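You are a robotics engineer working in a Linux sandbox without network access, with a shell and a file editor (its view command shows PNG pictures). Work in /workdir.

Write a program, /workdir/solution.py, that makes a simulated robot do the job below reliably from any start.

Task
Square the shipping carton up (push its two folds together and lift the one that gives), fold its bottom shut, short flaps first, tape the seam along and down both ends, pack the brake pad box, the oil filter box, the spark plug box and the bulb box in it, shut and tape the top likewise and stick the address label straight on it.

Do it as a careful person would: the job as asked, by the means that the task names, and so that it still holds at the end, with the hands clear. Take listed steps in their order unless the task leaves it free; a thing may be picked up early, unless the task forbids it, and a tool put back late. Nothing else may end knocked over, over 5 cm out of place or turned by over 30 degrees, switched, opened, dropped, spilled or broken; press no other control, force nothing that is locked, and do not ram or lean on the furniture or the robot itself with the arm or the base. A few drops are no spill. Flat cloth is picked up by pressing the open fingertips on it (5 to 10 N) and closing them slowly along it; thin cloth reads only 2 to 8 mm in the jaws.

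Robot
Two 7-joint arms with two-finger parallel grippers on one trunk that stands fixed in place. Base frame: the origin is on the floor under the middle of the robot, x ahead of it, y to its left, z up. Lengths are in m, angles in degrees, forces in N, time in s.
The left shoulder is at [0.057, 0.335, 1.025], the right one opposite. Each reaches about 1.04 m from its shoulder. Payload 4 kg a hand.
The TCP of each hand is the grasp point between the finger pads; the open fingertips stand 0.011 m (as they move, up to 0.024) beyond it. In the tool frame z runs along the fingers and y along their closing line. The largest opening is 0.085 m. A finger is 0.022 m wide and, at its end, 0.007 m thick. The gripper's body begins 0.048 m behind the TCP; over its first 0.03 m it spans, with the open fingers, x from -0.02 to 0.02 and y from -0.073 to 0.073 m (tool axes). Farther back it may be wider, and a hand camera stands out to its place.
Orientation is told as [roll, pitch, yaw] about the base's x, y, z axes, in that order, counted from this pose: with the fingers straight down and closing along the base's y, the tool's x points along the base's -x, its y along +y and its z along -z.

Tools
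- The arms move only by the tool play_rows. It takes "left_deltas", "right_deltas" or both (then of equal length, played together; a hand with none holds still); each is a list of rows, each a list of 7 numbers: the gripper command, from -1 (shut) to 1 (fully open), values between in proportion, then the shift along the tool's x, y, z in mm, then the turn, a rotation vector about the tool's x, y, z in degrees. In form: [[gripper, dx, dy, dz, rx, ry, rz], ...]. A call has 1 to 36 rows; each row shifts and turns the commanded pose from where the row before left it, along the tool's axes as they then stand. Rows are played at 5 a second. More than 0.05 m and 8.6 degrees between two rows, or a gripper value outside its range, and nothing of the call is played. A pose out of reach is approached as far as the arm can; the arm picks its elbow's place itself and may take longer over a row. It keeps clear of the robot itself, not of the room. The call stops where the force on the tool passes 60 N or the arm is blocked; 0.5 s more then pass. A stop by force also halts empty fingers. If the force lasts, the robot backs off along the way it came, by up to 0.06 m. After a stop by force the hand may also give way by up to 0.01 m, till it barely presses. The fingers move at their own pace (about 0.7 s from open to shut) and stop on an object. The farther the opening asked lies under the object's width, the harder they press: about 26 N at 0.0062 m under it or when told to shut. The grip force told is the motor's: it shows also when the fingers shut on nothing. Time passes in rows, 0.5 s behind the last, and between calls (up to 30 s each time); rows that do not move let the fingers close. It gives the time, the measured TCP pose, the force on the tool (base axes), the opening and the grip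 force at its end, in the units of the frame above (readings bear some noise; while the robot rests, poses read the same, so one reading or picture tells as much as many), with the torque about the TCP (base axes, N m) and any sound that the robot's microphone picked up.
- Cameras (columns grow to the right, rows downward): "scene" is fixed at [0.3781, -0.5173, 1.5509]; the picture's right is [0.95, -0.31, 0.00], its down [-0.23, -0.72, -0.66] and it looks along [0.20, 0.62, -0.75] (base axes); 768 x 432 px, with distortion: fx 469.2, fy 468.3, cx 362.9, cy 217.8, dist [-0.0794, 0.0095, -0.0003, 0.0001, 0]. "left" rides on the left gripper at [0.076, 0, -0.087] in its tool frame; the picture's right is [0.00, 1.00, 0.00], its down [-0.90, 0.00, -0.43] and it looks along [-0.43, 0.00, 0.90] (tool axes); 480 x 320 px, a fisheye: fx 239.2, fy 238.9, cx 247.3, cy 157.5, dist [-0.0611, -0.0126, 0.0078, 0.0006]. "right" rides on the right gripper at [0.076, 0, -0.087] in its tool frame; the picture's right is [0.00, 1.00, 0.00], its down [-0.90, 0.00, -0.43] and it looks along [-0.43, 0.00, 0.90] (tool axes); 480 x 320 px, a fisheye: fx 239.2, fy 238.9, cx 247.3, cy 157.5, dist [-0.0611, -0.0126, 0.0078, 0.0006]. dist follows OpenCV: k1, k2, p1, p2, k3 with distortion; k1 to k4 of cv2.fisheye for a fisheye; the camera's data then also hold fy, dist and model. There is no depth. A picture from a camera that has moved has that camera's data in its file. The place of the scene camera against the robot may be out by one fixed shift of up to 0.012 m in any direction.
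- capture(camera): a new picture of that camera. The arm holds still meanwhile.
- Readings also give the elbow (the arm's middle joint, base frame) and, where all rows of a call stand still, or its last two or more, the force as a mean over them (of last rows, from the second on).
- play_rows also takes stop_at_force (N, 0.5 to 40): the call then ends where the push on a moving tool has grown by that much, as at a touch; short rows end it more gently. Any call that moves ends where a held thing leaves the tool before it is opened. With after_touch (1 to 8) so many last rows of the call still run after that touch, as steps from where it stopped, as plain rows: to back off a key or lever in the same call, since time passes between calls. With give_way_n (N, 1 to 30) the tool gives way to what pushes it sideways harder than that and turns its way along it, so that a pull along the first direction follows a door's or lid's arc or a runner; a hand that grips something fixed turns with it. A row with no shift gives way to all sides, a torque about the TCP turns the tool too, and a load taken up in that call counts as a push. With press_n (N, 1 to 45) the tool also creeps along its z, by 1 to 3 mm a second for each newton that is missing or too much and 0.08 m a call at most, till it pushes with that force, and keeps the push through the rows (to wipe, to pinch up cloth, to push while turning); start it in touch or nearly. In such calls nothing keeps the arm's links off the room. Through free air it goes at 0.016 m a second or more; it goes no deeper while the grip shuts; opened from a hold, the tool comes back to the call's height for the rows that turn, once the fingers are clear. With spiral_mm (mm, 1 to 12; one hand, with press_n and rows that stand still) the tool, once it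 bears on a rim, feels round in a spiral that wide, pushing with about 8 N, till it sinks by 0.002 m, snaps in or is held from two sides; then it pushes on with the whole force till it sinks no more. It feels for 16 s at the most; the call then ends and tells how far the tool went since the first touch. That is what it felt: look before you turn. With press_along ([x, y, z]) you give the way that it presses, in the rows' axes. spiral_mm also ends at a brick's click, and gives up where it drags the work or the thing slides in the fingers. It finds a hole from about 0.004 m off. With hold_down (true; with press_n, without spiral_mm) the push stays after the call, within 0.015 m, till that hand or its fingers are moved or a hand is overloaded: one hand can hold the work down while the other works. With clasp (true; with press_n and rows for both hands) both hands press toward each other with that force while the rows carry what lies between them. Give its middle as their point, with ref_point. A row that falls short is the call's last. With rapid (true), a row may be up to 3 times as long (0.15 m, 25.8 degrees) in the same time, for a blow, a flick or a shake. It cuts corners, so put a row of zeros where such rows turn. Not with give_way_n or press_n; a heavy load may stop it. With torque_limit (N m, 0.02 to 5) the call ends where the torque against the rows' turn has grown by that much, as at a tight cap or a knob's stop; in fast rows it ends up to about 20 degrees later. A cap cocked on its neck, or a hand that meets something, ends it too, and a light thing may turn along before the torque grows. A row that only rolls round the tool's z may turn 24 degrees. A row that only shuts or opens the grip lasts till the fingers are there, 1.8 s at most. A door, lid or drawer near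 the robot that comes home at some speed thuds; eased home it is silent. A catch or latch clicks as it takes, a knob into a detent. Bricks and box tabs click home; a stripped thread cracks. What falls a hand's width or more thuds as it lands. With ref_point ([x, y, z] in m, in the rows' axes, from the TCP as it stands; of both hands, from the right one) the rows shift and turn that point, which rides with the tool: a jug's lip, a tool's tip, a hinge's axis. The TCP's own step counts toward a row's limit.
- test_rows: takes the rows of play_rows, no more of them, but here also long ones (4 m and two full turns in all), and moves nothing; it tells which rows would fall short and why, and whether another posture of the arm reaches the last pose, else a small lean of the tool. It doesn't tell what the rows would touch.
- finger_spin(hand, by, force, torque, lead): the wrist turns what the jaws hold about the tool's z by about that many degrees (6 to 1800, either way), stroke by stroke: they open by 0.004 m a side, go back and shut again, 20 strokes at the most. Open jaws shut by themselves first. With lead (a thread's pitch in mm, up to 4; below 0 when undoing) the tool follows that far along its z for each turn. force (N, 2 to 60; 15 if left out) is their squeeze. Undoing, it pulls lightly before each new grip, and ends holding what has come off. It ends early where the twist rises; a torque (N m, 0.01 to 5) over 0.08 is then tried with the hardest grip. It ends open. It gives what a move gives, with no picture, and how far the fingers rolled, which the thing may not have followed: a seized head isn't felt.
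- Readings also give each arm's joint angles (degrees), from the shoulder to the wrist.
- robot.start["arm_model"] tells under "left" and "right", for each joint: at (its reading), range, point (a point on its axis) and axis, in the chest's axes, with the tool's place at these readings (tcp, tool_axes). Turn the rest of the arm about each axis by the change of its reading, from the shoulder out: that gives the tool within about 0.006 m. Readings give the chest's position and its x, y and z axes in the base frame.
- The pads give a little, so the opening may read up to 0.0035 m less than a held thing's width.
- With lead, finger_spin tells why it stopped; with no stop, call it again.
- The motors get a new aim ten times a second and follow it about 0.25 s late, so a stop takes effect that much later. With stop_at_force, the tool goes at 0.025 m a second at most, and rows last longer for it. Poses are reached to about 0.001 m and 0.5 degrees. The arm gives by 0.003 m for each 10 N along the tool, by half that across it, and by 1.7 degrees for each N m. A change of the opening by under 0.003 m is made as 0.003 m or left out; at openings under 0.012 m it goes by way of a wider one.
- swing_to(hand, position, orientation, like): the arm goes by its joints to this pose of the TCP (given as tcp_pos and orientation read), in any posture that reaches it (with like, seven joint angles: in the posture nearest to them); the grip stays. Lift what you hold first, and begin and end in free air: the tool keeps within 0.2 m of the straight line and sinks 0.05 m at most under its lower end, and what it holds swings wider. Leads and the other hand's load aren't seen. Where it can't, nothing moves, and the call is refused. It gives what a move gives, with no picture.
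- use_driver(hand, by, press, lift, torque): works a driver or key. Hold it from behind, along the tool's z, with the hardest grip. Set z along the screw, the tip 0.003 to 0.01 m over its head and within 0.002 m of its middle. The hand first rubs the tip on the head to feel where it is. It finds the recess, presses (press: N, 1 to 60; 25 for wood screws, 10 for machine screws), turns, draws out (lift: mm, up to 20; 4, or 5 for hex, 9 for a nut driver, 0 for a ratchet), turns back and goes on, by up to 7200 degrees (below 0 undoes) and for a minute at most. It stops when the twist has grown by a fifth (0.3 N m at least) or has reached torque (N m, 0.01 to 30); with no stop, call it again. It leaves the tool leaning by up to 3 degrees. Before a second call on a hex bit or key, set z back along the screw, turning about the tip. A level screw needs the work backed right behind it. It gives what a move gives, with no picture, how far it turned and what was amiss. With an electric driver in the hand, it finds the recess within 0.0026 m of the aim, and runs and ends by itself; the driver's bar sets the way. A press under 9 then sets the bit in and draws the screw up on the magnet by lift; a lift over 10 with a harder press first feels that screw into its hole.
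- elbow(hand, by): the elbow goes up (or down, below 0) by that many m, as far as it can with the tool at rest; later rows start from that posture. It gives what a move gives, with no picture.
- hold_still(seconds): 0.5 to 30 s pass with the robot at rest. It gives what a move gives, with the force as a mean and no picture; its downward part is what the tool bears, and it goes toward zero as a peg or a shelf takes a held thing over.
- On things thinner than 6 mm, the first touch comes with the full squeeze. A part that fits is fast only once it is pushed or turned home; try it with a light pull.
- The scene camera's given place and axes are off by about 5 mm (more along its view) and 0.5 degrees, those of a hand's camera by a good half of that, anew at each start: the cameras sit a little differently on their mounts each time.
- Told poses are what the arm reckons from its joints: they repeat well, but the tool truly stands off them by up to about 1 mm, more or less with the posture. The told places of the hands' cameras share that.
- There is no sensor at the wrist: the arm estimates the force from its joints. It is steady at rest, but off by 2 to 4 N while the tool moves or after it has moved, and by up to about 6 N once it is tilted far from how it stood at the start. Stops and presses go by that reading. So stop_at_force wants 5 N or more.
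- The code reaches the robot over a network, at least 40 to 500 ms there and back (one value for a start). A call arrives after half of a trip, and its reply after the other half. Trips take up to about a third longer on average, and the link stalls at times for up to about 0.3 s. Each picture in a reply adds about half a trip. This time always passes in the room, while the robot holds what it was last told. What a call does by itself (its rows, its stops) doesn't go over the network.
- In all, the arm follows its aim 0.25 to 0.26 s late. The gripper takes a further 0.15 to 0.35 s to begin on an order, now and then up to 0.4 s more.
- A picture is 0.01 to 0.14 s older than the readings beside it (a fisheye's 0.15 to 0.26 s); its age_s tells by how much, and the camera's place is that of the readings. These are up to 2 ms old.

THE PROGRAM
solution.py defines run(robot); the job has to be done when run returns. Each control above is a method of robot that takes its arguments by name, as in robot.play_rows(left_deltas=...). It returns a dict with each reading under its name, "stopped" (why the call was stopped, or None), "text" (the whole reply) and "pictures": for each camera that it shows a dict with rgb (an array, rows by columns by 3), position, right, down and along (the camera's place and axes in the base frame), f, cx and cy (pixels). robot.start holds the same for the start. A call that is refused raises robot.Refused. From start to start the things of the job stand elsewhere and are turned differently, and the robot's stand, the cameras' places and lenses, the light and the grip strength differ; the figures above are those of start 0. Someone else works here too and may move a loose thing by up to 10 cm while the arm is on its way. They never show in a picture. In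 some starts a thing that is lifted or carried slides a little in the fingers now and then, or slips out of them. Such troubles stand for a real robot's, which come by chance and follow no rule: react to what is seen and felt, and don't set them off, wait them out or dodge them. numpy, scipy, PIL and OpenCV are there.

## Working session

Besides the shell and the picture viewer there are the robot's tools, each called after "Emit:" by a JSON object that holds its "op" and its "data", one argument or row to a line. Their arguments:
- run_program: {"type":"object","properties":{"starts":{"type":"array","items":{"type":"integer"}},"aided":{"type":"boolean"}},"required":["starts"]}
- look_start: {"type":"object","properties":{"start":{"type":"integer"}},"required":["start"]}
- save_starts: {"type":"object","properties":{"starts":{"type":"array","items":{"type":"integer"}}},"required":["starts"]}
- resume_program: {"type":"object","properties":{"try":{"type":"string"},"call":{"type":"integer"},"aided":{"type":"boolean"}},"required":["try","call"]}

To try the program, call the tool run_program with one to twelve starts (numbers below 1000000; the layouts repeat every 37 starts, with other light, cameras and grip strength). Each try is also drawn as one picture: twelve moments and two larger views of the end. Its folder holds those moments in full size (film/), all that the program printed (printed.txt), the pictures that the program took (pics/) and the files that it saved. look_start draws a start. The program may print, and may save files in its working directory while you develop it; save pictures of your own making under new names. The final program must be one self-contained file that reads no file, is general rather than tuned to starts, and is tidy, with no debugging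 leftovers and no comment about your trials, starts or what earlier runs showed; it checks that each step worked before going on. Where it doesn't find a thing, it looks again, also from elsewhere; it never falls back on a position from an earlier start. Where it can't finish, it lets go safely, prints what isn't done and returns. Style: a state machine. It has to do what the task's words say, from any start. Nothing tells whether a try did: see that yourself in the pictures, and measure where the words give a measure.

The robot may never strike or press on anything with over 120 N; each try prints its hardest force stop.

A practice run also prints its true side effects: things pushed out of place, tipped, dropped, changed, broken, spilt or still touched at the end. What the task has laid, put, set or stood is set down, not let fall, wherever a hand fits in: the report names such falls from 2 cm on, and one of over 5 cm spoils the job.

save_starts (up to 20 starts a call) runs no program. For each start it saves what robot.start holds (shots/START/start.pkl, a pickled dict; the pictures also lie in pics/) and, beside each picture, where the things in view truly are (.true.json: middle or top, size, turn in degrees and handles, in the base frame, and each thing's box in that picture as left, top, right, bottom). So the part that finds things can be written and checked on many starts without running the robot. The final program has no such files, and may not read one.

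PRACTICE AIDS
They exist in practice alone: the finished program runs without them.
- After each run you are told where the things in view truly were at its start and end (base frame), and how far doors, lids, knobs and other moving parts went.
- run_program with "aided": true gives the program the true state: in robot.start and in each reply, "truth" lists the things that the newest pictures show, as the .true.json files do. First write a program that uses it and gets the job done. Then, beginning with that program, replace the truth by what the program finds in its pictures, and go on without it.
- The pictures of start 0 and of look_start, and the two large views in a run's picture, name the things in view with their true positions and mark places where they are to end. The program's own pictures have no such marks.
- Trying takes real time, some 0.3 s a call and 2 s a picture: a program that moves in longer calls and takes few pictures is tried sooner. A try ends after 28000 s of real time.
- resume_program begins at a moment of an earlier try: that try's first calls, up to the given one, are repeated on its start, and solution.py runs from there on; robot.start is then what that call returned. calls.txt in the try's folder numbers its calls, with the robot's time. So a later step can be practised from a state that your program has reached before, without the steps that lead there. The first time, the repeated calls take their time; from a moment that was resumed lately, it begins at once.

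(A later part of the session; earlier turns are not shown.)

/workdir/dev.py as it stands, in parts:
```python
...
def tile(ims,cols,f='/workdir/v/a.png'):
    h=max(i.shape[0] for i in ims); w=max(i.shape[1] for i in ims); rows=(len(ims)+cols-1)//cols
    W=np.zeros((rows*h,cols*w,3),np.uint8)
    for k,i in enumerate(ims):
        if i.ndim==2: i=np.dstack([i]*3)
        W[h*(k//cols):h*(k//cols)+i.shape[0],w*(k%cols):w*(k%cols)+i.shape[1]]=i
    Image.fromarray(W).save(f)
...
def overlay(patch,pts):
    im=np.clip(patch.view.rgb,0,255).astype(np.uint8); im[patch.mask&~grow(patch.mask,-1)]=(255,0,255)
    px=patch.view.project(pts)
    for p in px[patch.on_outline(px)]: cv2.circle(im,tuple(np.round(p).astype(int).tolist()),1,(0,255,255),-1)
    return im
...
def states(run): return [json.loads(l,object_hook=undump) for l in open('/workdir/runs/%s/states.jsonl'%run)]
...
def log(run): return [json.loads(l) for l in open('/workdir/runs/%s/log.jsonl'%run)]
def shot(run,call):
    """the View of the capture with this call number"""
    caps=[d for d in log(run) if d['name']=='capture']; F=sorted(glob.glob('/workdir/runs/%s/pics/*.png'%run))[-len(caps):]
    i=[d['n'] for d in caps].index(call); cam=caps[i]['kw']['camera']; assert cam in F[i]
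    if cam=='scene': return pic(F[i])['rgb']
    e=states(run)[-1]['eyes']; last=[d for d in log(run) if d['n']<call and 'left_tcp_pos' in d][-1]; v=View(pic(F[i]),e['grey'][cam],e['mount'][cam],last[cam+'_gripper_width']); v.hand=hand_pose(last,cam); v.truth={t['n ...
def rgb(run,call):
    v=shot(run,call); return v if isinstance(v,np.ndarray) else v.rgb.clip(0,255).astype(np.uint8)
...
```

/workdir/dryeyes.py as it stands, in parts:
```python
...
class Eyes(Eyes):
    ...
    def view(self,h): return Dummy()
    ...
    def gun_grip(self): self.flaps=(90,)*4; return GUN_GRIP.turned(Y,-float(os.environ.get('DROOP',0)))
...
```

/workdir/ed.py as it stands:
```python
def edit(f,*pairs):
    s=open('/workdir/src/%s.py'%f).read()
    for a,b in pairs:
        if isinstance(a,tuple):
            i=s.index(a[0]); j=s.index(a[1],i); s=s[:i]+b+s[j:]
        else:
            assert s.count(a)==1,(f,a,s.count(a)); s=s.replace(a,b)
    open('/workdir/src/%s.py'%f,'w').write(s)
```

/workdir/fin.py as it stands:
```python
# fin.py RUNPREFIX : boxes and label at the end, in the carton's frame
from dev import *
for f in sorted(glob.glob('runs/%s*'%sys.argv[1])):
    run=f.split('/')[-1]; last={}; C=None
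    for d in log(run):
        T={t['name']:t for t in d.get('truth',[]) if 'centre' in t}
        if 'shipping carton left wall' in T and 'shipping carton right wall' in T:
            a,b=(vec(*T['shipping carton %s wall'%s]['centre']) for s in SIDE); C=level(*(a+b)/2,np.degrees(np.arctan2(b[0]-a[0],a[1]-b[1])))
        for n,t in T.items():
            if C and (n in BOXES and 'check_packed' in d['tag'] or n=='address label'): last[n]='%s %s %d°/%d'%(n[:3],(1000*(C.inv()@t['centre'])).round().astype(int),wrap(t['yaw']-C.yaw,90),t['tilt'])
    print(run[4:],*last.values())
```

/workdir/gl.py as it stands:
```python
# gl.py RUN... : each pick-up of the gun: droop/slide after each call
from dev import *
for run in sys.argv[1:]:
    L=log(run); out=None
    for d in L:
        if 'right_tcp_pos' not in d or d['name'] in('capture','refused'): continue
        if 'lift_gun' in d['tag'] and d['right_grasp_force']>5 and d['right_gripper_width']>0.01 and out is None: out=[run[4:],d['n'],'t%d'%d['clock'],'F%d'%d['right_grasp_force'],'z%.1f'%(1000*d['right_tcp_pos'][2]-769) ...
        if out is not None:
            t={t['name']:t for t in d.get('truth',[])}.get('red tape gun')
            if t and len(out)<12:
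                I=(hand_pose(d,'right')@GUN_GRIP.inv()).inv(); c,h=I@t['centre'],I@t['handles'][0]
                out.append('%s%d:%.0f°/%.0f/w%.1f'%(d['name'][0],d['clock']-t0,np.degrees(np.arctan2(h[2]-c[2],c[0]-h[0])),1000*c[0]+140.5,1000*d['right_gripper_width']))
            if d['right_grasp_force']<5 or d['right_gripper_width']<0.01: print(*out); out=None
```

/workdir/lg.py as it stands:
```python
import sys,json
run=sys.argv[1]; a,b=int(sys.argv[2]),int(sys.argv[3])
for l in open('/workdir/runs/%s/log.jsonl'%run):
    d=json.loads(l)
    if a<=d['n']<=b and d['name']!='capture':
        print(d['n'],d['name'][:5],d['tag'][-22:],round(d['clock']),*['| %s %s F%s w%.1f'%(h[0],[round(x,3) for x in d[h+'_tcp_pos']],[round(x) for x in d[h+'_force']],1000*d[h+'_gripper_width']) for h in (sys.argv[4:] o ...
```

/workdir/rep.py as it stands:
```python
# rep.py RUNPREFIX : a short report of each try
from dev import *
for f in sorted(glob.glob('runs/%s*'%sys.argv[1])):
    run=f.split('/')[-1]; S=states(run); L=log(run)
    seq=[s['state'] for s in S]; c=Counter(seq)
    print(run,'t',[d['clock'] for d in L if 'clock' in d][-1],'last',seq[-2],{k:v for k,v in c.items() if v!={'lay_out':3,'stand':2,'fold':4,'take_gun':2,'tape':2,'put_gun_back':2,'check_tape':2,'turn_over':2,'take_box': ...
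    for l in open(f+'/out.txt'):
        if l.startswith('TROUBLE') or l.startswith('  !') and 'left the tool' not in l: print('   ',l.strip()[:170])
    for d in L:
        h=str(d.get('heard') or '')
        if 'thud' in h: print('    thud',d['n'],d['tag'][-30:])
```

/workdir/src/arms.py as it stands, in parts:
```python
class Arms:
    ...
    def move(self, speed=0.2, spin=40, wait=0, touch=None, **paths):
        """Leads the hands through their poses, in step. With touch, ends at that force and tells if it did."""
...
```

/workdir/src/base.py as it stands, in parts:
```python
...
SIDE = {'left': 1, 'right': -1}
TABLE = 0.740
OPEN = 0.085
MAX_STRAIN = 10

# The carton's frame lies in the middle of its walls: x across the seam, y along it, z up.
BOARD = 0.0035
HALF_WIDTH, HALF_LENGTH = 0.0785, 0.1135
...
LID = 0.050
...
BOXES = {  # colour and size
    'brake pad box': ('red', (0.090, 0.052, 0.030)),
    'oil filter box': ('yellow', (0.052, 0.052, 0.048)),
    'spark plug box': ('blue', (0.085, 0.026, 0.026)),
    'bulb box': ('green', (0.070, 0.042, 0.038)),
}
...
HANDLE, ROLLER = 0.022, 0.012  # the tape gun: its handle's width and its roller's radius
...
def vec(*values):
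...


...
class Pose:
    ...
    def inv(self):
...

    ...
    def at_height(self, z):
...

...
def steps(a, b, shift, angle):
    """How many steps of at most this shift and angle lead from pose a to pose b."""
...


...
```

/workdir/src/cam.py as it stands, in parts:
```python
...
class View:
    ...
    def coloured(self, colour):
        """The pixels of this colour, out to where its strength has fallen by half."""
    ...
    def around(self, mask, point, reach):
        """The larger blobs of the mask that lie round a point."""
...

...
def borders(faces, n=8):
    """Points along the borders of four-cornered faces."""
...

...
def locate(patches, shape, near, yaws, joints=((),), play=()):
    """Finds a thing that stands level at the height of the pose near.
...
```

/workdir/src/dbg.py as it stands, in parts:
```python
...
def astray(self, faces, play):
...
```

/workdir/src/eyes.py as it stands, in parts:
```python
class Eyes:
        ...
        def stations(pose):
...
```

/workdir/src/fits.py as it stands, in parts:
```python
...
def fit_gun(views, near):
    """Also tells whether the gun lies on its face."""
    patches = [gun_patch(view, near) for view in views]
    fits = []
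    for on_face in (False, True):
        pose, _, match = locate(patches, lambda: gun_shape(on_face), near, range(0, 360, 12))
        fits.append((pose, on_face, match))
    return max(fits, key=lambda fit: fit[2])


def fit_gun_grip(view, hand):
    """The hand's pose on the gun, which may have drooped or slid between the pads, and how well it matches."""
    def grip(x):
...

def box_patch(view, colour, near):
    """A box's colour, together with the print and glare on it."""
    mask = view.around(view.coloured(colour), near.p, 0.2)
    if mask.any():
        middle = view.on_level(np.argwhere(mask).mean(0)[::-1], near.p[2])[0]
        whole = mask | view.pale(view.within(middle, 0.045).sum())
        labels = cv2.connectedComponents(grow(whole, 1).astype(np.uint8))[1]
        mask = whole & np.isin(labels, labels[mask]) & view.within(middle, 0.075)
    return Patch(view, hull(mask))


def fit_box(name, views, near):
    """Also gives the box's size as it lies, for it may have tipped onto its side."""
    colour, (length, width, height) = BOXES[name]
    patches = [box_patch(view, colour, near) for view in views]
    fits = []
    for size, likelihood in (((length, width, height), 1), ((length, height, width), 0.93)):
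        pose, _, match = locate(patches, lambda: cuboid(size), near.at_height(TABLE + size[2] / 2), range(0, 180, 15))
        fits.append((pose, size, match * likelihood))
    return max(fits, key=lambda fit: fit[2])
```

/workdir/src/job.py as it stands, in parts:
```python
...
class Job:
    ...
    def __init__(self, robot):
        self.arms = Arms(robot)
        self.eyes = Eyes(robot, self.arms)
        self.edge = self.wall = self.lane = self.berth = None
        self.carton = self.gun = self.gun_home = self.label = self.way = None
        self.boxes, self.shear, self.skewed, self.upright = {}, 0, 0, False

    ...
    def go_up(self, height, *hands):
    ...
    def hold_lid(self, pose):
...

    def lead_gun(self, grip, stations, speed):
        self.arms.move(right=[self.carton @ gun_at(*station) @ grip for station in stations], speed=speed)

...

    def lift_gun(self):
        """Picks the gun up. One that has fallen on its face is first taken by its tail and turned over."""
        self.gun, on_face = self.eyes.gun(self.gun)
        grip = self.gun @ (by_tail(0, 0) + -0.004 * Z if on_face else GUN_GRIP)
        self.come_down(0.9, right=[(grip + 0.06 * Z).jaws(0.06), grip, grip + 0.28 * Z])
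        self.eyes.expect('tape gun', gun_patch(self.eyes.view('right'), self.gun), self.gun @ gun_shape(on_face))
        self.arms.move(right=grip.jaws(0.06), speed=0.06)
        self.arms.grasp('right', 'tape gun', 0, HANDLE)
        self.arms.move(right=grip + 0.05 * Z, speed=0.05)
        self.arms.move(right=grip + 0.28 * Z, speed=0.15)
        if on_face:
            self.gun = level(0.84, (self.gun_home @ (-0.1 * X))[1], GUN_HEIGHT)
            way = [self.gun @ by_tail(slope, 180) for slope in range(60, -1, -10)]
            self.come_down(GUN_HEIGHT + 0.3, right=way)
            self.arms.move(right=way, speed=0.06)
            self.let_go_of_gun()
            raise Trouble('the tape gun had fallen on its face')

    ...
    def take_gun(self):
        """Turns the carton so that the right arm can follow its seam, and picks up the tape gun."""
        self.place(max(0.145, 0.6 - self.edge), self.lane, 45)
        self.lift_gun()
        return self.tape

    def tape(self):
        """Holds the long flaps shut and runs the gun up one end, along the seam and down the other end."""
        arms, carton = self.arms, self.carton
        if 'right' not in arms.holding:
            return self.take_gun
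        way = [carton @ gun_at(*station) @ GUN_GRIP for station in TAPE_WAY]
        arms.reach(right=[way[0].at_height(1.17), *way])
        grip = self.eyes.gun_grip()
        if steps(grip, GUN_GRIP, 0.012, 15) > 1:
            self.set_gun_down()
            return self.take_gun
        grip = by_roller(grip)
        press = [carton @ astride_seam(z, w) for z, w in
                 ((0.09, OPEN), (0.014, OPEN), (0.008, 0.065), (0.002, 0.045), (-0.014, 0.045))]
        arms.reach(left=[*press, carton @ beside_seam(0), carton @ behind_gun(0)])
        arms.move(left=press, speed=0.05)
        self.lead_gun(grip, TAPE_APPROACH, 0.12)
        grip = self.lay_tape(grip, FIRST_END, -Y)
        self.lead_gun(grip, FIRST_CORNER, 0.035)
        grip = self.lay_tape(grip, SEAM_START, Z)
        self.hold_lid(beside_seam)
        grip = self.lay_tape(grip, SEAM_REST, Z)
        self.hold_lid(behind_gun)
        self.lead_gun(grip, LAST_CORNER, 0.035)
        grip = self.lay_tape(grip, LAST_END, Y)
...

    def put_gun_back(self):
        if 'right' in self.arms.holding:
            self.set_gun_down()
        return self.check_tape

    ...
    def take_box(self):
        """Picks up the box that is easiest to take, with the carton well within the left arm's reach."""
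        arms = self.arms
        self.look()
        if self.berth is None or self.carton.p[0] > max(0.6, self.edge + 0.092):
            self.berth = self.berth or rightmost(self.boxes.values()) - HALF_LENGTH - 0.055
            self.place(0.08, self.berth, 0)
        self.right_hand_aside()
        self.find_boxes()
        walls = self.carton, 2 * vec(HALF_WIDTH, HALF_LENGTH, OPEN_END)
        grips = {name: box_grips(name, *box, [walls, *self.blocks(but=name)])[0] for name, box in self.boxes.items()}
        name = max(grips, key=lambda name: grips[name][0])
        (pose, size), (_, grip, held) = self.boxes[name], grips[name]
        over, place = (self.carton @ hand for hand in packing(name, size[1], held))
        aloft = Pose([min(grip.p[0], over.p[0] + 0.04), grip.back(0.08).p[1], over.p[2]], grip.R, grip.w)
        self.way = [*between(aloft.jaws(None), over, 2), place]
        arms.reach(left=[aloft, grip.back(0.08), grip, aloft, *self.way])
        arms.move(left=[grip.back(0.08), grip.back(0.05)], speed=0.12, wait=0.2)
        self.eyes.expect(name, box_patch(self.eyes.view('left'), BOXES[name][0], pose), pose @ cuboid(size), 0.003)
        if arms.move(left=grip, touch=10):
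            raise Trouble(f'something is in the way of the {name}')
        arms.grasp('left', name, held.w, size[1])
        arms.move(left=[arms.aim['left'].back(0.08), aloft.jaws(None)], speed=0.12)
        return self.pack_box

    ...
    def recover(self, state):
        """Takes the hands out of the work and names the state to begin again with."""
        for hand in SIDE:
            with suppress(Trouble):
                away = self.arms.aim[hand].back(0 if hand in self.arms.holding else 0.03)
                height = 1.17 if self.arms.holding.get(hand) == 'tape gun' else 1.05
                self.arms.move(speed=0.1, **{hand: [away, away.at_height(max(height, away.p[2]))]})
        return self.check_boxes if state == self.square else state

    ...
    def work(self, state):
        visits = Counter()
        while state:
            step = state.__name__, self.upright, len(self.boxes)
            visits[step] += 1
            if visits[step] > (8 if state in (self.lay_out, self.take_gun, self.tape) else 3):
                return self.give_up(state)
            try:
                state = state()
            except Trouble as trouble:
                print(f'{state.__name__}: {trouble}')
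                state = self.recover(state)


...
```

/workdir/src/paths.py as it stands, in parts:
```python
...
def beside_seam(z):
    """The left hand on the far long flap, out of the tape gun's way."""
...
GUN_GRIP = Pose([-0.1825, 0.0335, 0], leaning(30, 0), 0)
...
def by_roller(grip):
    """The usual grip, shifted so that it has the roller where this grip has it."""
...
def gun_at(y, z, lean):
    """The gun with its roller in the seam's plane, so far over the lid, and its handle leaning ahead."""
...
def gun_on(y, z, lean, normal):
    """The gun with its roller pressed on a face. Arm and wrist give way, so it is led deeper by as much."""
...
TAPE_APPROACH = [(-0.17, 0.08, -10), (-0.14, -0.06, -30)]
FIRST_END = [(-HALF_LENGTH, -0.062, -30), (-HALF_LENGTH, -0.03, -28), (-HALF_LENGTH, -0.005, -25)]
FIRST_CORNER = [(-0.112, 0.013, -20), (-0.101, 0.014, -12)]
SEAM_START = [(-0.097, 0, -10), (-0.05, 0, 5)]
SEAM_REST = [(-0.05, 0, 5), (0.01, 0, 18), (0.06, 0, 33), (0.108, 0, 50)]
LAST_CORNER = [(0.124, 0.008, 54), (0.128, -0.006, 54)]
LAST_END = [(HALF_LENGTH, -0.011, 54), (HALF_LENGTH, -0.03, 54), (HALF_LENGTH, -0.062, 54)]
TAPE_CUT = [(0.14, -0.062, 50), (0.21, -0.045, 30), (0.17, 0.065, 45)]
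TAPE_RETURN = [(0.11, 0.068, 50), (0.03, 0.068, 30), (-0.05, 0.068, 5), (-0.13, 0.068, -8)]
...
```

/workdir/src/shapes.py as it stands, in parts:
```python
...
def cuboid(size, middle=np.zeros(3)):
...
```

```bash
cd /workdir && python3 rep.py 061; python3 fin.py 061; grep -n -E "^#|grip|TROUBLE|  !|astray" runs/061_start27/out.txt | cut -c1-150 | head -90
```

```text
061_start27 t 846.3 last tape {'lay_out': 5, 'square': 2, 'check_boxes': 2, 'fold': 2, 'take_gun': 3, 'tape': 8}
    ! 24 work:1557/state:1637/square:1320  row 2 (left hand): the force on the tool changed by as much as was asked; the commanded pose now lies on the row's line, as far alo
    TROUBLE 24 something lies beside the folds [('square', 1321)]
    ! 160 work:1557/state:1637/tape:1394/lay_tape:1232 hand out of reach, approached as far as the arm can: row 5 (row 5: the arm would meet the robot's body; short by 0.005 
    TROUBLE 160 right hand out of reach, approached as far as the arm can: row 5 (row 5: the arm would meet the robot's body; short by 0.005 m and 0.0 degrees) [('tape', 1394
    ! 232 work:1557/state:1637/tape:1394/lay_tape:1232 hand out of reach, approached as far as the arm can: row 5 (row 5: the arm would meet the robot's body; short by 0.008 
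    TROUBLE 232 right hand out of reach, approached as far as the arm can: row 5 (row 5: the arm would meet the robot's body; short by 0.008 m and 0.0 degrees) [('tape', 1394
    ! 235 work:1557/state:1637/tape:1376 the left wrist leant on something, up to 31 N | stops so far: 1 | stopped (left hand): the arm was blocked
    TROUBLE 235 stopped (left hand): the arm was blocked; the commanded pose is now the measured one [('tape', 1376), ('reach', 368), ('ease', 378)]
    ! 262 work:1557/state:1637/tape:1391/lay_tape:1232 up to 21 N | stops so far: 2 | stopped in row 20 (right hand): the arm was blocked (hand on the other arm)
    TROUBLE 262 stopped in row 20 (right hand): the arm was blocked (hand on the other arm); the commanded pose is now the measured one [('tape', 1391), ('lay_tape', 1232), (
    ! 263 work:1560/recover:1535 , up to 10 N | stops so far: 3 | stopped in row 7 (left hand): the arm was blocked (hand on the other arm)
    TROUBLE 280 the tape gun sits badly in the hand [('tape', 1389), ('lay_tape', 1225), ('gun_grip', 1095)]
    ! 346 work:1557/state:1637/tape:1393/lead_gun:1216 out of reach, approached as far as the arm can: row 6 (row 6: the arm would meet the robot's body; short by 0.003 m and
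    TROUBLE 346 right hand out of reach, approached as far as the arm can: row 6 (row 6: the arm would meet the robot's body; short by 0.003 m and 0.0 degrees) [('tape', 1393
    ! 350 work:1555/give_up:1543 stops so far: 4 | stopped (right hand): the arm was blocked
061_start33 t 466.8 last take_box {'fold': 2, 'take_gun': 1, 'tape': 1, 'put_gun_back': 1, 'check_tape': 1, 'take_box': 3}
    TROUBLE 206 the spark plug box is not where it was [('take_box', 1441), ('expect', 1120)]
    TROUBLE 223 the spark plug box is not where it was [('take_box', 1441), ('expect', 1120)]
    TROUBLE 240 the spark plug box is not where it was [('take_box', 1441), ('expect', 1120)]
061_start6 t 939.1 last tidy_up {}
061_start7 t 932.5 last tidy_up {}
start27 add [380 164 -49] 30°/0
start33 add [261 245  25] 18°/0
start6 add [41 -1 50] 0°/0 bra [ 26  56 -28] 0°/0 oil [-30 -16 -20] 2°/4 spa [-40  57 -30] 0°/0 bul [ 33 -64 -24] 0°/0
start7 add [41 -4 50] 0°/0 bra [ 27  58 -28] 0°/0 oil [-30 -15 -20] 0°/4 spa [-39  58 -30] 0°/0 bul [ 32 -67 -24] 0°/0
1:# survey call 0 t 0.0
2:# lay_out call 7 t 19.4
4:   astray 13 0.0
5:  ! 16 work:1557/state:1637/lay_out:1310 stopped in row 3 (right hand): the held thing left the tool
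6:# lay_out call 17 t 42.0
8:# square call 20 t 44.6
9:   astray 23 0.0
10:  ! 24 work:1557/state:1637/square:1320  row 2 (left hand): the force on the tool changed by as much as was asked; the commanded pose now lies on t
11:TROUBLE 24 something lies beside the folds [('square', 1321)]
12:# check_boxes call 26 t 63.4
18:# lay_out call 37 t 81.0
20:   astray 43 0.0
21:  ! 46 work:1557/state:1637/lay_out:1310 stopped in row 3 (right hand): the held thing left the tool
22:# lay_out call 47 t 99.2
24:# square call 50 t 101.7
25:   astray 53 0.0
26:# check_boxes call 62 t 147.7
31:# lay_out call 71 t 164.1
33:# stand call 74 t 168.5
35:# stand call 84 t 197.8
37:# fold call 87 t 201.4
39:# fold call 105 t 247.9
41:# take_gun call 108 t 250.3
45:   astray 125 0.0
46:# tape call 129 t 296.8
47:   grip 133 [-4.4  0.  -2. ] droop 13.1 0.86 roller err x 1 z 3 F 21.1
48:  ! 136 work:1557/state:1637/tape:1386/lead_gun:1216 stopped in row 1 (left hand): the held thing left the tool
49:   grip 139 [-4.8  0.   1. ] droop 11.7 0.85 roller err x -0 z 3 F 20.8
50:   grip 141 [-4.1  0.   0.1] droop 11.6 0.84 roller err x 1 z 2 F 20.8
51:   grip 145 [-6.   0.  -0.8] droop 11.8 0.86 roller err x -1 z 1 F 20.4
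52:   grip 149 [-4.7  0.  -2.1] droop 13.1 0.86 roller err x 1 z 3 F 20.3
53:   grip 151 [-4.6  0.  -2.6] droop 13.6 0.84 roller err x 1 z 3 F 20.7
54:   grip 153 [-4.9  0.  -1.4] droop 13.1 0.83 roller err x 1 z 2 F 20.5
55:   grip 158 [-5.7  0.  -2.2] droop 12.5 0.83 roller err x 0 z 2 F 20.7
56:  ! 159 work:1557/state:1637/tape:1394/lay_tape:1232 stopped in row 1 (left hand): the held thing left the tool
57:  ! 160 work:1557/state:1637/tape:1394/lay_tape:1232 hand out of reach, approached as far as the arm can: row 5 (row 5: the arm would meet the robo
58:TROUBLE 160 right hand out of reach, approached as far as the arm can: row 5 (row 5: the arm would meet the robot's body; short by 0.005 m and 0.0 
59:  ! 161 work:1560/recover:1535 stopped in row 2 (left hand): the held thing left the tool
60:# tape call 163 t 378.7
61:   grip 168 [-5.   0.  -0.3] droop -30.0 0.95 roller err x 1 z 13 F 20.6
62:   grip 171 [-20.    0.   -1.6] droop 14.7 0.85 roller err x 2 z 1 F 21.0
63:# take_gun call 175 t 412.8
67:   astray 194 0.0
68:# tape call 198 t 468.1
69:   grip 203 [-4.3  0.  -1.2] droop 13.3 0.87 roller err x 0 z 2 F 20.8
70:  ! 205 work:1557/state:1637/tape:1385 stopped in row 13 (left hand): the held thing left the tool
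71:   grip 209 [-3.7  0.  -1. ] droop 13.4 0.84 roller err x 1 z 2 F 21.0
72:   grip 211 [-4.   0.   0.4] droop 12.5 0.84 roller err x 0 z 2 F 20.4
73:   grip 215 [-4.6  0.  -2.2] droop 13.4 0.86 roller err x 0 z 3 F 21.2
74:  ! 217 work:1557/state:1637/tape:1390/hold_lid:1212 stopped in row 3 (left hand): the held thing left the tool
75:   grip 220 [-4.2  0.  -2.5] droop 14.5 0.85 roller err x 0 z 3 F 20.8
76:   grip 222 [-3.9  0.  -1. ] droop 14.3 0.83 roller err x 1 z 2 F 20.7
77:   grip 224 [-3.4  0.  -2.5] droop 14.7 0.82 roller err x 1 z 2 F 21.0
78:   grip 229 [-3.9  0.  -3.4] droop 14.4 0.83 roller err x 1 z 3 F 21.0
79:   grip 231 [-5.3  0.  -3.2] droop 12.9 0.8 roller err x -0 z 3 F 20.9
80:  ! 232 work:1557/state:1637/tape:1394/lay_tape:1232 hand out of reach, approached as far as the arm can: row 5 (row 5: the arm would meet the robo
81:TROUBLE 232 right hand out of reach, approached as far as the arm can: row 5 (row 5: the arm would meet the robot's body; short by 0.008 m and 0.0 
82:# tape call 234 t 552.5
83:  ! 235 work:1557/state:1637/tape:1376 the left wrist leant on something, up to 31 N | stops so far: 1 | stopped (left hand): the arm was blocked
84:TROUBLE 235 stopped (left hand): the arm was blocked; the commanded pose is now the measured one [('tape', 1376), ('reach', 368), ('ease', 378)]
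85:# tape call 237 t 559.9
86:   grip 241 [7.  0.  1.9] droop -7.0 0.85 roller err x -0 z 1 F 20.3
87:   grip 246 [11.3  0.   4.8] droop -9.1 0.91 roller err x 2 z 1 F 21.1
88:   grip 248 [12.   0.   4.6] droop -9.1 0.88 roller err x 2 z 3 F 20.5
89:   grip 252 [12.7  0.   6.2] droop -10.1 0.88 roller err x 3 z 2 F 20.6
90:  ! 254 work:1557/state:1637/tape:1390/hold_lid:1212 heard: snap | stops so far: 1 | stopped in row 3 (left hand): the held thing left the tool
91:   grip 257 [4.  0.  4.5] droop -22.8 0.93 roller err x -0 z 3 F 20.7
92:   grip 259 [5.2 0.  6.7] droop -28.3 0.94 roller err x -1 z 2 F 21.0
93:   grip 261 [ 5.3  0.  -1. ] droop -35.8 0.93 roller err x -2 z 10 F 20.5
94:  ! 262 work:1557/state:1637/tape:1391/lay_tape:1232 up to 21 N | stops so far: 2 | stopped in row 20 (right hand): the arm was blocked (hand on th
95:TROUBLE 262 stopped in row 20 (right hand): the arm was blocked (hand on the other arm); the commanded pose is now the measured one [('tape', 1391)
96:  ! 263 work:1560/recover:1535 , up to 10 N | stops so far: 3 | stopped in row 7 (left hand): the arm was blocked (hand on the other arm)
97:# tape call 264 t 625.0
98:   grip 268 [-0.3  0.  -4.7] droop -12.2 0.96 roller err x 3 z 20 F 20.9
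99:   grip 273 [4.5 0.  7.7] droop -35.5 0.89 roller err x 0 z 0 F 21.0
100:   grip 275 [1.7 0.  6. ] droop -48.8 0.9 roller err x -2 z -0 F 20.8
101:   grip 279 [-113.6    0.    -1.1] droop 99.3 0.0 roller err x -190 z 80 F 20.4
102:   grip 280 [-19.2   0.    0.6] droop 97.7 0.28 roller err x -95 z 85 F 20.4
103:TROUBLE 280 the tape gun sits badly in the hand [('tape', 1389), ('lay_tape', 1225), ('gun_grip', 1095)]
104:# tape call 282 t 668.0
105:   grip 286 [-21.7   0.    9.1] droop -14.3 0.96 roller err x 2 z 11 F 20.8
106:   grip 289 [-33.7   0.    7.5] droop 26.6 0.82 roller err x 2 z 4 F 20.6
107:# take_gun call 293 t 695.0
112:   astray 315 0.0
113:# tape call 319 t 764.6
114:   grip 323 [-4.   0.  -2.2] droop 13.6 0.87 roller err x 1 z 4 F 20.6
115:  ! 326 work:1557/state:1637/tape:1386/lead_gun:1216 stops so far: 3 | stopped in row 1 (left hand): the held thing left the tool
116:   grip 329 [-4.1  0.   0.1] droop 12.5 0.85 roller err x 0 z 3 F 21.0
117:   grip 331 [-4.4  0.   2. ] droop 11.7 0.84 roller err x -0 z 2 F 20.9
118:   grip 335 [-4.3  0.  -0. ] droop 12.5 0.84 roller err x 0 z 3 F 21.1
```

```bash
cd /workdir && python3 gl.py 061_start27 061_start6 061_start7 061_start33 | cut -c1-170; python3 lg.py 061_start27 152 162; python3 - <<'E'
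from dev import *
r='061_start33'
S=[s for s in states(r) if s['state']=='take_box'][1]
pose,size=S['job']['boxes']['spark plug box']
v=shot(r,206); p=box_patch(v,'blue',pose)
print(p.astray(pose@cuboid(size),0.003))
tile([overlay(p,borders(pose@cuboid(size))),rgb('061_start27',133),rgb('061_start27',158),rgb('061_start6',[d['n'] for d in log('061_start6') if 'gun_grip' in d['tag']][0])],2)
E
```

```text
start27 127 t292 F20 z0.2 p0:0°/1/w22.0 p1:4°/3/w22.0 p4:9°/4/w22.0 s10:12°/5/w22.0 s14:12°/5/w22.0 p15:12°/5/w22.0 p20:12°/5/w22.0
start27 196 t463 F20 z0.7 p0:0°/1/w22.0 p1:4°/2/w22.0 p4:8°/3/w22.0 s10:13°/5/w22.0 s15:13°/4/w22.0 p16:13°/5/w22.0 s18:13°/5/w22.0
start6 97 t212 F28 z-0.1 p0:0°/2/w22.0 p2:0°/3/w22.0 p4:0°/3/w22.0 s11:0°/3/w22.0 s17:0°/3/w22.0 p18:1°/3/w22.0 p21:1°/3/w22.0
start6 321 t721 F28 z1.3 p0:0°/0/w22.0 p1:1°/1/w22.0 p4:2°/1/w22.0 s10:2°/0/w22.0 s15:2°/1/w22.0 p16:1°/2/w22.0 p19:2°/2/w22.0
start7 99 t218 F30 z1.3 p0:-0°/-0/w22.1 p2:-0°/0/w22.1 p4:-0°/1/w22.1 s10:0°/1/w22.1 s16:0°/0/w22.1 p17:0°/1/w22.1 p19:0°/0/w22.1
start7 321 t716 F30 z0.8 p0:0°/1/w22.1 p1:-0°/1/w22.1 p4:0°/1/w22.1 s10:0°/2/w22.1 s15:0°/2/w22.1 p16:0°/1/w22.1 p20:0°/1/w22.1
start33 98 t202 F34 z0.1 p0:0°/1/w21.9 p1:-0°/1/w21.9 p3:-0°/1/w21.9 s8:0°/1/w21.9 s13:1°/1/w21.9 p13:1°/2/w21.9 p16:1°/1/w21.9
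152 play_ ape:1391/lay_tape:1232 353 | l [0.6, -0.059, 0.938] F[-6, 5, 25] w1.1 | r [0.474, -0.085, 1.1] F[2, 0, 3] w22.0 rip, rip
154 play_ ape:1391/lay_tape:1232 358 | l [0.6, -0.059, 0.938] F[-6, 5, 24] w1.1 | r [0.404, -0.018, 1.067] F[2, 1, -2] w22.4 rip
155 play_ ape:1392/hold_lid:1212 361 | l [0.612, -0.139, 0.938] F[-6, 4, 21] w1.1 | r [0.404, -0.018, 1.066] F[0, 1, -2] w22.4 
156 play_ ape:1393/lead_gun:1216 364 | l [0.614, -0.139, 0.936] F[-4, 2, 18] w1.9 | r [0.386, -0.001, 1.043] F[1, 2, -9] w22.0 
157 play_ ape:1394/lay_tape:1223 366 | l [0.615, -0.14, 0.936] F[-1, -1, 16] w2.7 | r [0.394, -0.007, 1.044] F[-4, 4, -7] w22.4 rip
159 play_ ape:1394/lay_tape:1232 369 | l [0.615, -0.141, 0.939] F[1, -2, 4] w0.0 | r [0.394, -0.009, 1.045] F[-1, 1, -10] w22.8 
160 play_ ape:1394/lay_tape:1232 371 | l [0.615, -0.141, 0.936] F[2, -2, 14] w1.5 | r [0.396, -0.011, 1.036] F[-5, 3, -8] w22.8 rip
161 play_ work:1560/recover:1535 373 | l [0.611, -0.126, 0.949] F[0, -2, 0] w2.7 | r [0.398, -0.014, 1.036] F[-2, 2, -9] w22.8 
162 play_ work:1560/recover:1535 376 | l [0.613, -0.126, 1.05] F[0, -2, 2] w2.7 | r [0.396, -0.011, 1.036] F[1, 1, -9] w22.8 
0.4010757224214301
```

View /workdir/v/a.png

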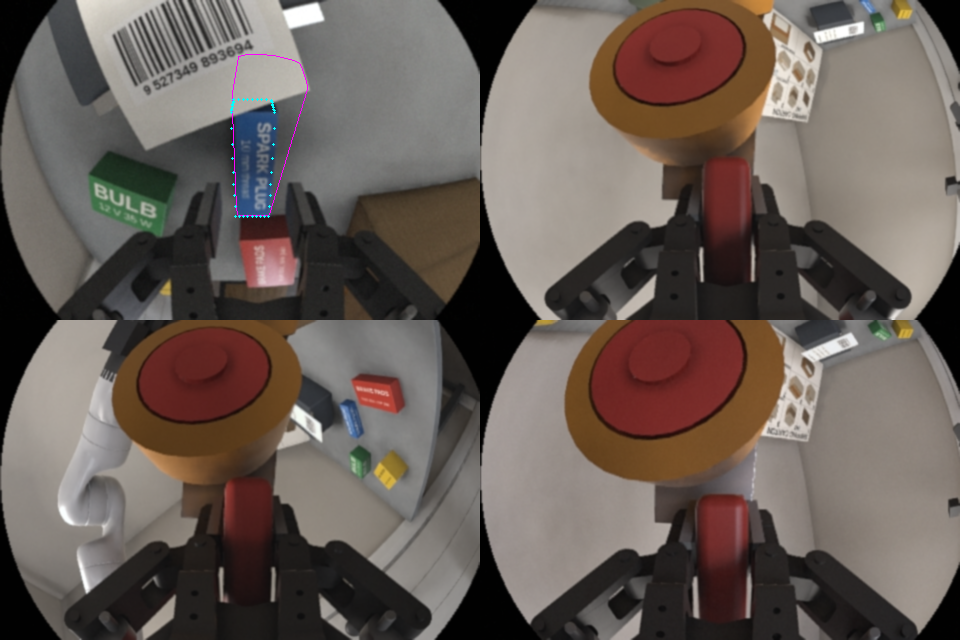

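```bash
cd /workdir && cat lg.py; python3 lg.py 061_start27 162 176 | cut -c1-170; python3 lg.py 061_start27 232 241| cut -c1-170; python3 lg.py 061_start27 346 356| cut -c1-170; grep "see.*carton" runs/061_start27/out.txt | tail -7 | cut -c1-200; python3 lg.py 061_start6 128 138| cut -c1-170
```

```text
import sys,json
run=sys.argv[1]; a,b=int(sys.argv[2]),int(sys.argv[3])
for l in open('/workdir/runs/%s/log.jsonl'%run):
    d=json.loads(l)
    if a<=d['n']<=b and d['name']!='capture':
        print(d['n'],d['name'][:5],d['tag'][-22:],round(d['clock']),*['| %s %s F%s w%.1f'%(h[0],[round(x,3) for x in d[h+'_tcp_pos']],[round(x) for x in d[h+'_force']],1000*d[h+'_gripper_width']) for h in (sys.argv[4:] or ('left','right'))],d.get('heard') or '')
162 play_ work:1560/recover:1535 376 | l [0.613, -0.126, 1.05] F[0, -2, 2] w2.7 | r [0.396, -0.011, 1.036] F[1, 1, -9] w22.8 
163 play_ work:1560/recover:1535 379 | l [0.613, -0.126, 1.05] F[0, -2, 2] w2.7 | r [0.397, -0.012, 1.17] F[-1, 1, -10] w22.4 snap
163 refus 7/state:1637/tape:1376 379 | l [0.613, -0.126, 1.05] F[0, -2, 2] w2.7 | r [0.397, -0.012, 1.17] F[-1, 1, -10] w22.4 snap
164 swing 7/state:1637/tape:1376 386 | l [0.614, -0.125, 1.049] F[0, -1, 1] w2.7 | r [0.572, -0.021, 1.415] F[-9, -4, -9] w25.5 
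165 swing 7/state:1637/tape:1376 390 | l [0.613, -0.126, 1.05] F[0, -2, 2] w2.7 | r [0.77, -0.311, 1.169] F[2, 1, -7] w22.0 
166 play_ 7/state:1637/tape:1376 391 | l [0.613, -0.126, 1.05] F[0, -2, 2] w2.7 | r [0.769, -0.31, 1.17] F[2, 1, -7] w22.0 
167 swing 7/state:1637/tape:1376 394 | l [0.613, -0.126, 1.05] F[0, -2, 2] w2.7 | r [0.769, -0.31, 1.17] F[2, 1, -7] w22.0 
169 play_ 1379/set_gun_down:1254 399 | l [0.613, -0.126, 1.05] F[1, -2, 2] w2.7 | r [0.609, -0.454, 1.049] F[-1, 2, -6] w22.0 
170 play_ 1379/set_gun_down:1254 403 | l [0.613, -0.126, 1.05] F[1, -3, 2] w2.7 | r [0.609, -0.454, 0.868] F[1, 3, -7] w22.0 
172 play_ 1379/set_gun_down:1256 406 | l [0.613, -0.126, 1.05] F[0, -2, 3] w2.7 | r [0.589, -0.45, 0.796] F[0, 2, -7] w22.0 
173 play_ 1379/set_gun_down:1257 408 | l [0.613, -0.126, 1.05] F[0, -2, 3] w2.7 | r [0.59, -0.45, 0.768] F[-2, 2, -4] w22.0 
174 play_ 259/let_go_of_gun:1262 410 | l [0.613, -0.126, 1.05] F[0, -2, 3] w2.7 | r [0.59, -0.45, 0.767] F[-2, 0, -2] w60.0 
175 play_ 259/let_go_of_gun:1263 413 | l [0.613, -0.126, 1.05] F[0, -3, 3] w2.7 | r [0.589, -0.45, 0.999] F[-1, 1, -4] w60.0 
176 swing /look:1168/carton:1081 418 | l [0.613, -0.126, 1.05] F[-1, -2, 3] w2.7 | r [0.546, -0.297, 1.14] F[-1, 1, -3] w60.0 
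232 play_ ape:1394/lay_tape:1232 547 | l [0.615, -0.14, 0.937] F[3, -2, 12] w1.1 | r [0.404, -0.009, 0.999] F[-3, 5, -10] w23.6 rip
233 play_ work:1560/recover:1535 550 | l [0.613, -0.126, 1.041] F[0, -1, 0] w1.5 | r [0.406, -0.012, 0.998] F[-1, 2, -10] w22.8 
234 play_ work:1560/recover:1535 552 | l [0.613, -0.125, 1.041] F[0, -1, 1] w1.5 | r [0.403, -0.009, 1.17] F[0, 2, -11] w22.4 snap
235 swing 7/state:1637/tape:1376 557 | l [0.621, -0.119, 1.024] F[2, -3, -3] w1.5 | r [0.607, -0.088, 1.282] F[-1, 4, -3] w30.0 
236 play_ work:1560/recover:1535 559 | l [0.616, -0.112, 1.03] F[1, -8, -14] w1.5 | r [0.606, -0.086, 1.286] F[2, 6, 5] w30.0 
237 play_ work:1560/recover:1535 560 | l [0.616, -0.112, 1.03] F[1, -8, -14] w1.5 | r [0.606, -0.086, 1.286] F[1, 6, 5] w30.0 
238 swing 7/state:1637/tape:1376 564 | l [0.616, -0.109, 1.052] F[0, -2, 2] w1.5 | r [0.765, -0.314, 1.169] F[-1, 2, -7] w22.0 
239 play_ 7/state:1637/tape:1376 565 | l [0.616, -0.108, 1.052] F[0, -2, 2] w1.5 | r [0.765, -0.314, 1.169] F[0, 0, -9] w22.0 
240 swing 7/state:1637/tape:1376 567 | l [0.616, -0.108, 1.052] F[0, -2, 2] w1.5 | r [0.765, -0.314, 1.169] F[1, 0, -9] w22.0 
346 play_ ape:1393/lead_gun:1216 834 | l [0.615, -0.138, 0.937] F[-2, 0, 15] w1.5 | r [0.399, 0.011, 1.046] F[1, 0, -9] w22.0 
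347 play_ work:1560/recover:1535 837 | l [0.615, -0.123, 1.039] F[0, -2, 1] w1.5 | r [0.399, 0.011, 1.046] F[1, 0, -9] w22.0 
348 play_ work:1560/recover:1535 839 | l [0.615, -0.124, 1.04] F[1, -1, 1] w1.5 | r [0.399, 0.011, 1.169] F[0, 0, -11] w22.0 snap
348 refus work:1555/give_up:1543 839 | l [0.615, -0.124, 1.04] F[1, -1, 1] w1.5 | r [0.399, 0.011, 1.169] F[0, 0, -11] w22.0 snap
348 refus work:1555/give_up:1543 839 | l [0.615, -0.124, 1.04] F[1, -1, 1] w1.5 | r [0.399, 0.011, 1.169] F[0, 0, -11] w22.0 snap
349 swing work:1555/give_up:1543 843 | l [0.615, -0.125, 1.038] F[7, -7, 2] w1.5 | r [0.464, -0.018, 1.292] F[-6, 5, -10] w37.6 
350 swing work:1555/give_up:1543 846 | l [0.613, -0.127, 1.03] F[3, -4, 2] w1.5 | r [0.501, -0.047, 1.299] F[-4, 3, -10] w52.1 
   see 111 carton [0.5308, -0.1519, 0.8643, 1.0327] [53.21 89.97 52.64 90.2 ] 0.86 | true [0.5305, -0.152, 0.864] 0.8 Kbf=51.7 fbf=51.5 ftf=1.9 lbf=87.2 lw=89.7 rbf=87.3
   see 120 carton [0.5994, -0.149, 0.8643, 46.5493] [53.83 90.   53.09 90.18] 0.85 | true [0.599, -0.149, 0.864] 46.5 Kbf=50.4 fbf=50.4 lbf=87 lw=89.9 rbf=87
   see 179 carton [0.6124, -0.1569, 0.8643, 48.8959] [82.79 90.22 84.37 90.  ] 0.86 | true [0.611, -0.1575, 0.864] 49.5 Kbf=90.3 fbf=90.3 ftf=0.6 lbf=90 lw=89.9 rbf=90
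   see 189 carton [0.5994, -0.1475, 0.8643, 44.9108] [85.74 90.16 90.34 90.41] 0.86 | true [0.5995, -0.149, 0.864] 45.2 Kbf=90.3 fbf=90.3 ftf=1.4 lbf=90 lw=89.9 rbf=90
   see 297 carton [0.5712, -0.0005, 0.8643, 66.1751] [89.69 89.79 90.15 90.2 ] 0.94 | true [0.5715, -0.0015, 0.864] 66.5 Kbf=90.2 fbf=90.2 lbf=89.9 ltf=1.5 lw=89.6 rbf=89.9
   see 300 carton [0.5711, -0.0015, 0.8643, 66.074] [82.59 90.03 82.78 90.  ] 0.9 | true [0.5715, -0.0015, 0.864] 66.5 Kbf=90.2 fbf=90.2 lbf=89.9 ltf=1.5 lw=89.6 rbf=89.9
   see 310 carton [0.6007, -0.1477, 0.8643, 44.6468] [85.31 90.16 85.86 90.43] 0.84 | true [0.6005, -0.148, 0.864] 45.2 Kbf=90.2 fbf=90.2 ftf=1.8 lbf=89.9 ltf=1.4 lw=89.6 rbf=89.9
129 play_ ape:1394/lay_tape:1232 284 | l [0.608, -0.05, 0.936] F[0, -3, 12] w2.3 | r [0.418, 0.115, 1.025] F[0, 4, -2] w22.3 rip
131 play_ ape:1394/lay_tape:1232 286 | l [0.608, -0.05, 0.936] F[1, -4, 11] w2.9 | r [0.421, 0.113, 0.993] F[-1, 4, -2] w22.9 rip
132 play_ ape:1395/lead_gun:1216 287 | l [0.608, -0.05, 0.936] F[1, -4, 12] w2.3 | r [0.408, 0.126, 0.995] F[1, 0, -3] w22.9 
133 play_ 7/state:1637/tape:1396 290 | l [0.595, 0.231, 1.092] F[0, -1, -1] w1.6 | r [0.409, 0.126, 0.995] F[0, -1, -2] w22.9 
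134 play_ ape:1397/lead_gun:1216 296 | l [0.596, 0.231, 1.092] F[0, -1, -1] w1.6 | r [0.722, -0.195, 1.16] F[3, 0, -2] w22.0 snap
135 play_ 7/state:1637/tape:1398 298 | l [0.596, 0.231, 1.092] F[0, -1, -1] w1.6 | r [0.755, -0.226, 1.169] F[1, 0, -3] w22.0 
136 play_ 1403/set_gun_down:1254 303 | l [0.596, 0.231, 1.091] F[0, -2, -1] w1.6 | r [0.655, -0.426, 1.048] F[2, 0, -4] w22.0 
137 play_ 1403/set_gun_down:1254 306 | l [0.596, 0.231, 1.091] F[0, -1, -1] w1.6 | r [0.655, -0.426, 0.869] F[0, 0, -4] w22.0 
```

```bash
cd /workdir && cat > e1.py <<'E'
from ed import *
edit('job',
("self.carton = self.gun = self.gun_home = self.label = self.way = None","self.carton = self.gun = self.gun_home = self.grip = self.label = self.way = None"),
(("    def lead_gun(self, grip","    def lift_gun(self):"),'''    def lead_gun(self, stations, speed):
        self.arms.move(right=[self.carton @ gun_at(*station) @ self.grip for station in stations], speed=speed)

    def roller(self):
        """Where the held gun's roller is, in the carton's frame."""
        return (self.carton.inv() @ self.arms.pose('right') @ self.grip.inv()).p

    def lay_tape(self, stations, normal):
        """Runs the roller over one face. At each station it makes up for how the gun has moved in the fingers."""
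        def hand(station, deeper):
            return self.carton @ (gun_on(*station, normal) + -deeper * normal) @ self.grip

        self.arms.move(right=hand(stations[0], 0), speed=0.035)
        for here, there in zip(stations, stations[1:]):
            seen, lifted = by_roller(self.eyes.gun_grip()), []
            if np.linalg.norm(seen.p - self.grip.p) > 0.009:
                lifted.append(hand(here, -0.012))
                self.grip = seen
                lifted.append(hand(here, -0.012))
            play = np.clip(ROLLER - normal @ (self.roller() - gun_at(*here).p), -0.003, 0.016)
            self.arms.move(right=[*lifted, hand(here, play), hand(there, play)], speed=0.04)

'''),
("max(0.145, 0.6 - self.edge)","max(0.145, 0.635 - self.edge)"),
(("        if steps(grip, GUN_GRIP, 0.012, 15) > 1:","        press = [carton"),'''        if steps(grip, GUN_GRIP, 0.012, 20) > 1:
            return self.put_gun_back
        self.grip = by_roller(grip)
'''),
(("        self.lead_gun(grip, TAPE_APPROACH, 0.12)","    def put_gun_back(self):"),'''        self.lead_gun(TAPE_APPROACH, 0.12)
        self.lay_tape(FIRST_END, -Y)
        self.lead_gun(FIRST_CORNER, 0.035)
        self.lay_tape(SEAM_START, Z)
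        self.hold_lid(beside_seam)
        self.lay_tape(SEAM_REST, Z)
        self.hold_lid(behind_gun)
        self.lead_gun(LAST_CORNER, 0.035)
        self.lay_tape(LAST_END, Y)
        return self.leave_seam

    def leave_seam(self):
        """Takes both hands off the carton, from wherever the gun has got to. Pulling it away cuts the tape."""
        arms, carton, y = self.arms, self.carton, self.roller()[1]
        if y > HALF_LENGTH:
            self.lead_gun(TAPE_CUT[:1], 0.06)
        else:
            arms.move(right=arms.aim['right'] + carton.R @ vec(0, -0.02, max(0, LID + 0.068 - self.roller()[2])),
                      speed=0.06)
        if arms.aim['left'].p[2] < carton.p[2] + LID + 0.1:
            arms.move(left=[arms.aim['left'] + 0.036 * Z, carton @ beside_seam(0.06),
                            carton @ beside_seam(0.15) + 0.2 * Y])
        ahead = [station for station in TAPE_RETURN[:-1] if station[0] < y] + TAPE_RETURN[-1:]
        self.lead_gun(TAPE_CUT * int(y > HALF_LENGTH) + ahead, 0.12)
        self.grip = None
        self.go_up(1.17, 'right')
        return self.put_gun_back

'''),
("""        for hand in SIDE:
            with suppress(Trouble):
                away =""","""        if state == self.tape and self.grip:
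            return self.leave_seam
        for hand in SIDE:
            with suppress(Trouble):
                away ="""),
("return self.check_boxes if state == self.square else state","return {self.square: self.check_boxes, self.tape: self.put_gun_back}.get(state, state)"),
("if visits[step] > (8 if state in (self.lay_out, self.take_gun, self.tape) else 3):","if visits[step] > MAX_VISITS:"),
("box_patch(self.eyes.view('left'), BOXES[name][0], pose)","box_patch(self.eyes.view('left'), name, pose)"),
("""        if 'right' not in arms.holding:
            return self.take_gun
        way =""","        way ="),
)
edit('base',("MAX_STRAIN = 10\n","MAX_STRAIN = 10\nMAX_VISITS = 7  # how often a state is begun before the job is given up\n"))
edit('fits',(("def box_patch(","        middle = view.on_level"),'''def box_patch(view, name, near, glare=False):
    """A box's colour; with glare, also the pale spots that adjoin it."""
    mask = view.around(view.coloured(BOXES[name][0]), near.p, 0.2)
    if glare and mask.any():
'''),
(("    colour, (length, width, height) = BOXES[name]","    return max(fits, key=lambda fit: fit[2])\n\n\n"),'''    (length, width, height), fits = BOXES[name][1], []
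    for glare in (False, True):
        patches = [box_patch(view, name, near, glare) for view in views]
        for size, likelihood in (((length, width, height), 1), ((length, height, width), 0.93)):
            middle = near.at_height(TABLE + size[2] / 2)
            pose, _, match = locate(patches, lambda: cuboid(size), middle, range(0, 180, 15))
            fits.append((pose, size, match * likelihood))
'''))
E
python3 e1.py; tail -20 src/fits.py; sed -n '/def take_gun/,/def check_tape/p' src/job.py
```

```text
    if glare and mask.any():
        middle = view.on_level(np.argwhere(mask).mean(0)[::-1], near.p[2])[0]
        whole = mask | view.pale(view.within(middle, 0.045).sum())
        labels = cv2.connectedComponents(grow(whole, 1).astype(np.uint8))[1]
        mask = whole & np.isin(labels, labels[mask]) & view.within(middle, 0.075)
    return Patch(view, hull(mask))


def fit_box(name, views, near):
    """Also gives the box's size as it lies, for it may have tipped onto its side."""
    (length, width, height), fits = BOXES[name][1], []
    for glare in (False, True):
        patches = [box_patch(view, name, near, glare) for view in views]
        for size, likelihood in (((length, width, height), 1), ((length, height, width), 0.93)):
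            middle = near.at_height(TABLE + size[2] / 2)
            pose, _, match = locate(patches, lambda: cuboid(size), middle, range(0, 180, 15))
            fits.append((pose, size, match * likelihood))
    return max(fits, key=lambda fit: fit[2])


    def take_gun(self):
        """Turns the carton so that the right arm can follow its seam, and picks up the tape gun."""
        self.place(max(0.145, 0.635 - self.edge), self.lane, 45)
        self.lift_gun()
        return self.tape

    def tape(self):
        """Holds the long flaps shut and runs the gun up one end, along the seam and down the other end."""
        arms, carton = self.arms, self.carton
        way = [carton @ gun_at(*station) @ GUN_GRIP for station in TAPE_WAY]
        arms.reach(right=[way[0].at_height(1.17), *way])
        grip = self.eyes.gun_grip()
        if steps(grip, GUN_GRIP, 0.012, 20) > 1:
            return self.put_gun_back
        self.grip = by_roller(grip)
        press = [carton @ astride_seam(z, w) for z, w in
                 ((0.09, OPEN), (0.014, OPEN), (0.008, 0.065), (0.002, 0.045), (-0.014, 0.045))]
        arms.reach(left=[*press, carton @ beside_seam(0), carton @ behind_gun(0)])
        arms.move(left=press, speed=0.05)
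        self.lead_gun(TAPE_APPROACH, 0.12)
        self.lay_tape(FIRST_END, -Y)
        self.lead_gun(FIRST_CORNER, 0.035)
        self.lay_tape(SEAM_START, Z)
        self.hold_lid(beside_seam)
        self.lay_tape(SEAM_REST, Z)
        self.hold_lid(behind_gun)
        self.lead_gun(LAST_CORNER, 0.035)
        self.lay_tape(LAST_END, Y)
        return self.leave_seam

    def leave_seam(self):
        """Takes both hands off the carton, from wherever the gun has got to. Pulling it away cuts the tape."""
        arms, carton, y = self.arms, self.carton, self.roller()[1]
        if y > HALF_LENGTH:
            self.lead_gun(TAPE_CUT[:1], 0.06)
        else:
            arms.move(right=arms.aim['right'] + carton.R @ vec(0, -0.02, max(0, LID + 0.068 - self.roller()[2])),
                      speed=0.06)
        if arms.aim['left'].p[2] < carton.p[2] + LID + 0.1:
            arms.move(left=[arms.aim['left'] + 0.036 * Z, carton @ beside_seam(0.06),
                            carton @ beside_seam(0.15) + 0.2 * Y])
        ahead = [station for station in TAPE_RETURN[:-1] if station[0] < y] + TAPE_RETURN[-1:]
        self.lead_gun(TAPE_CUT * int(y > HALF_LENGTH) + ahead, 0.12)
        self.grip = None
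        self.go_up(1.17, 'right')
        return self.put_gun_back

    def put_gun_back(self):
        if 'right' in self.arms.holding:
            self.set_gun_down()
        return self.check_tape

    def check_tape(self):
```

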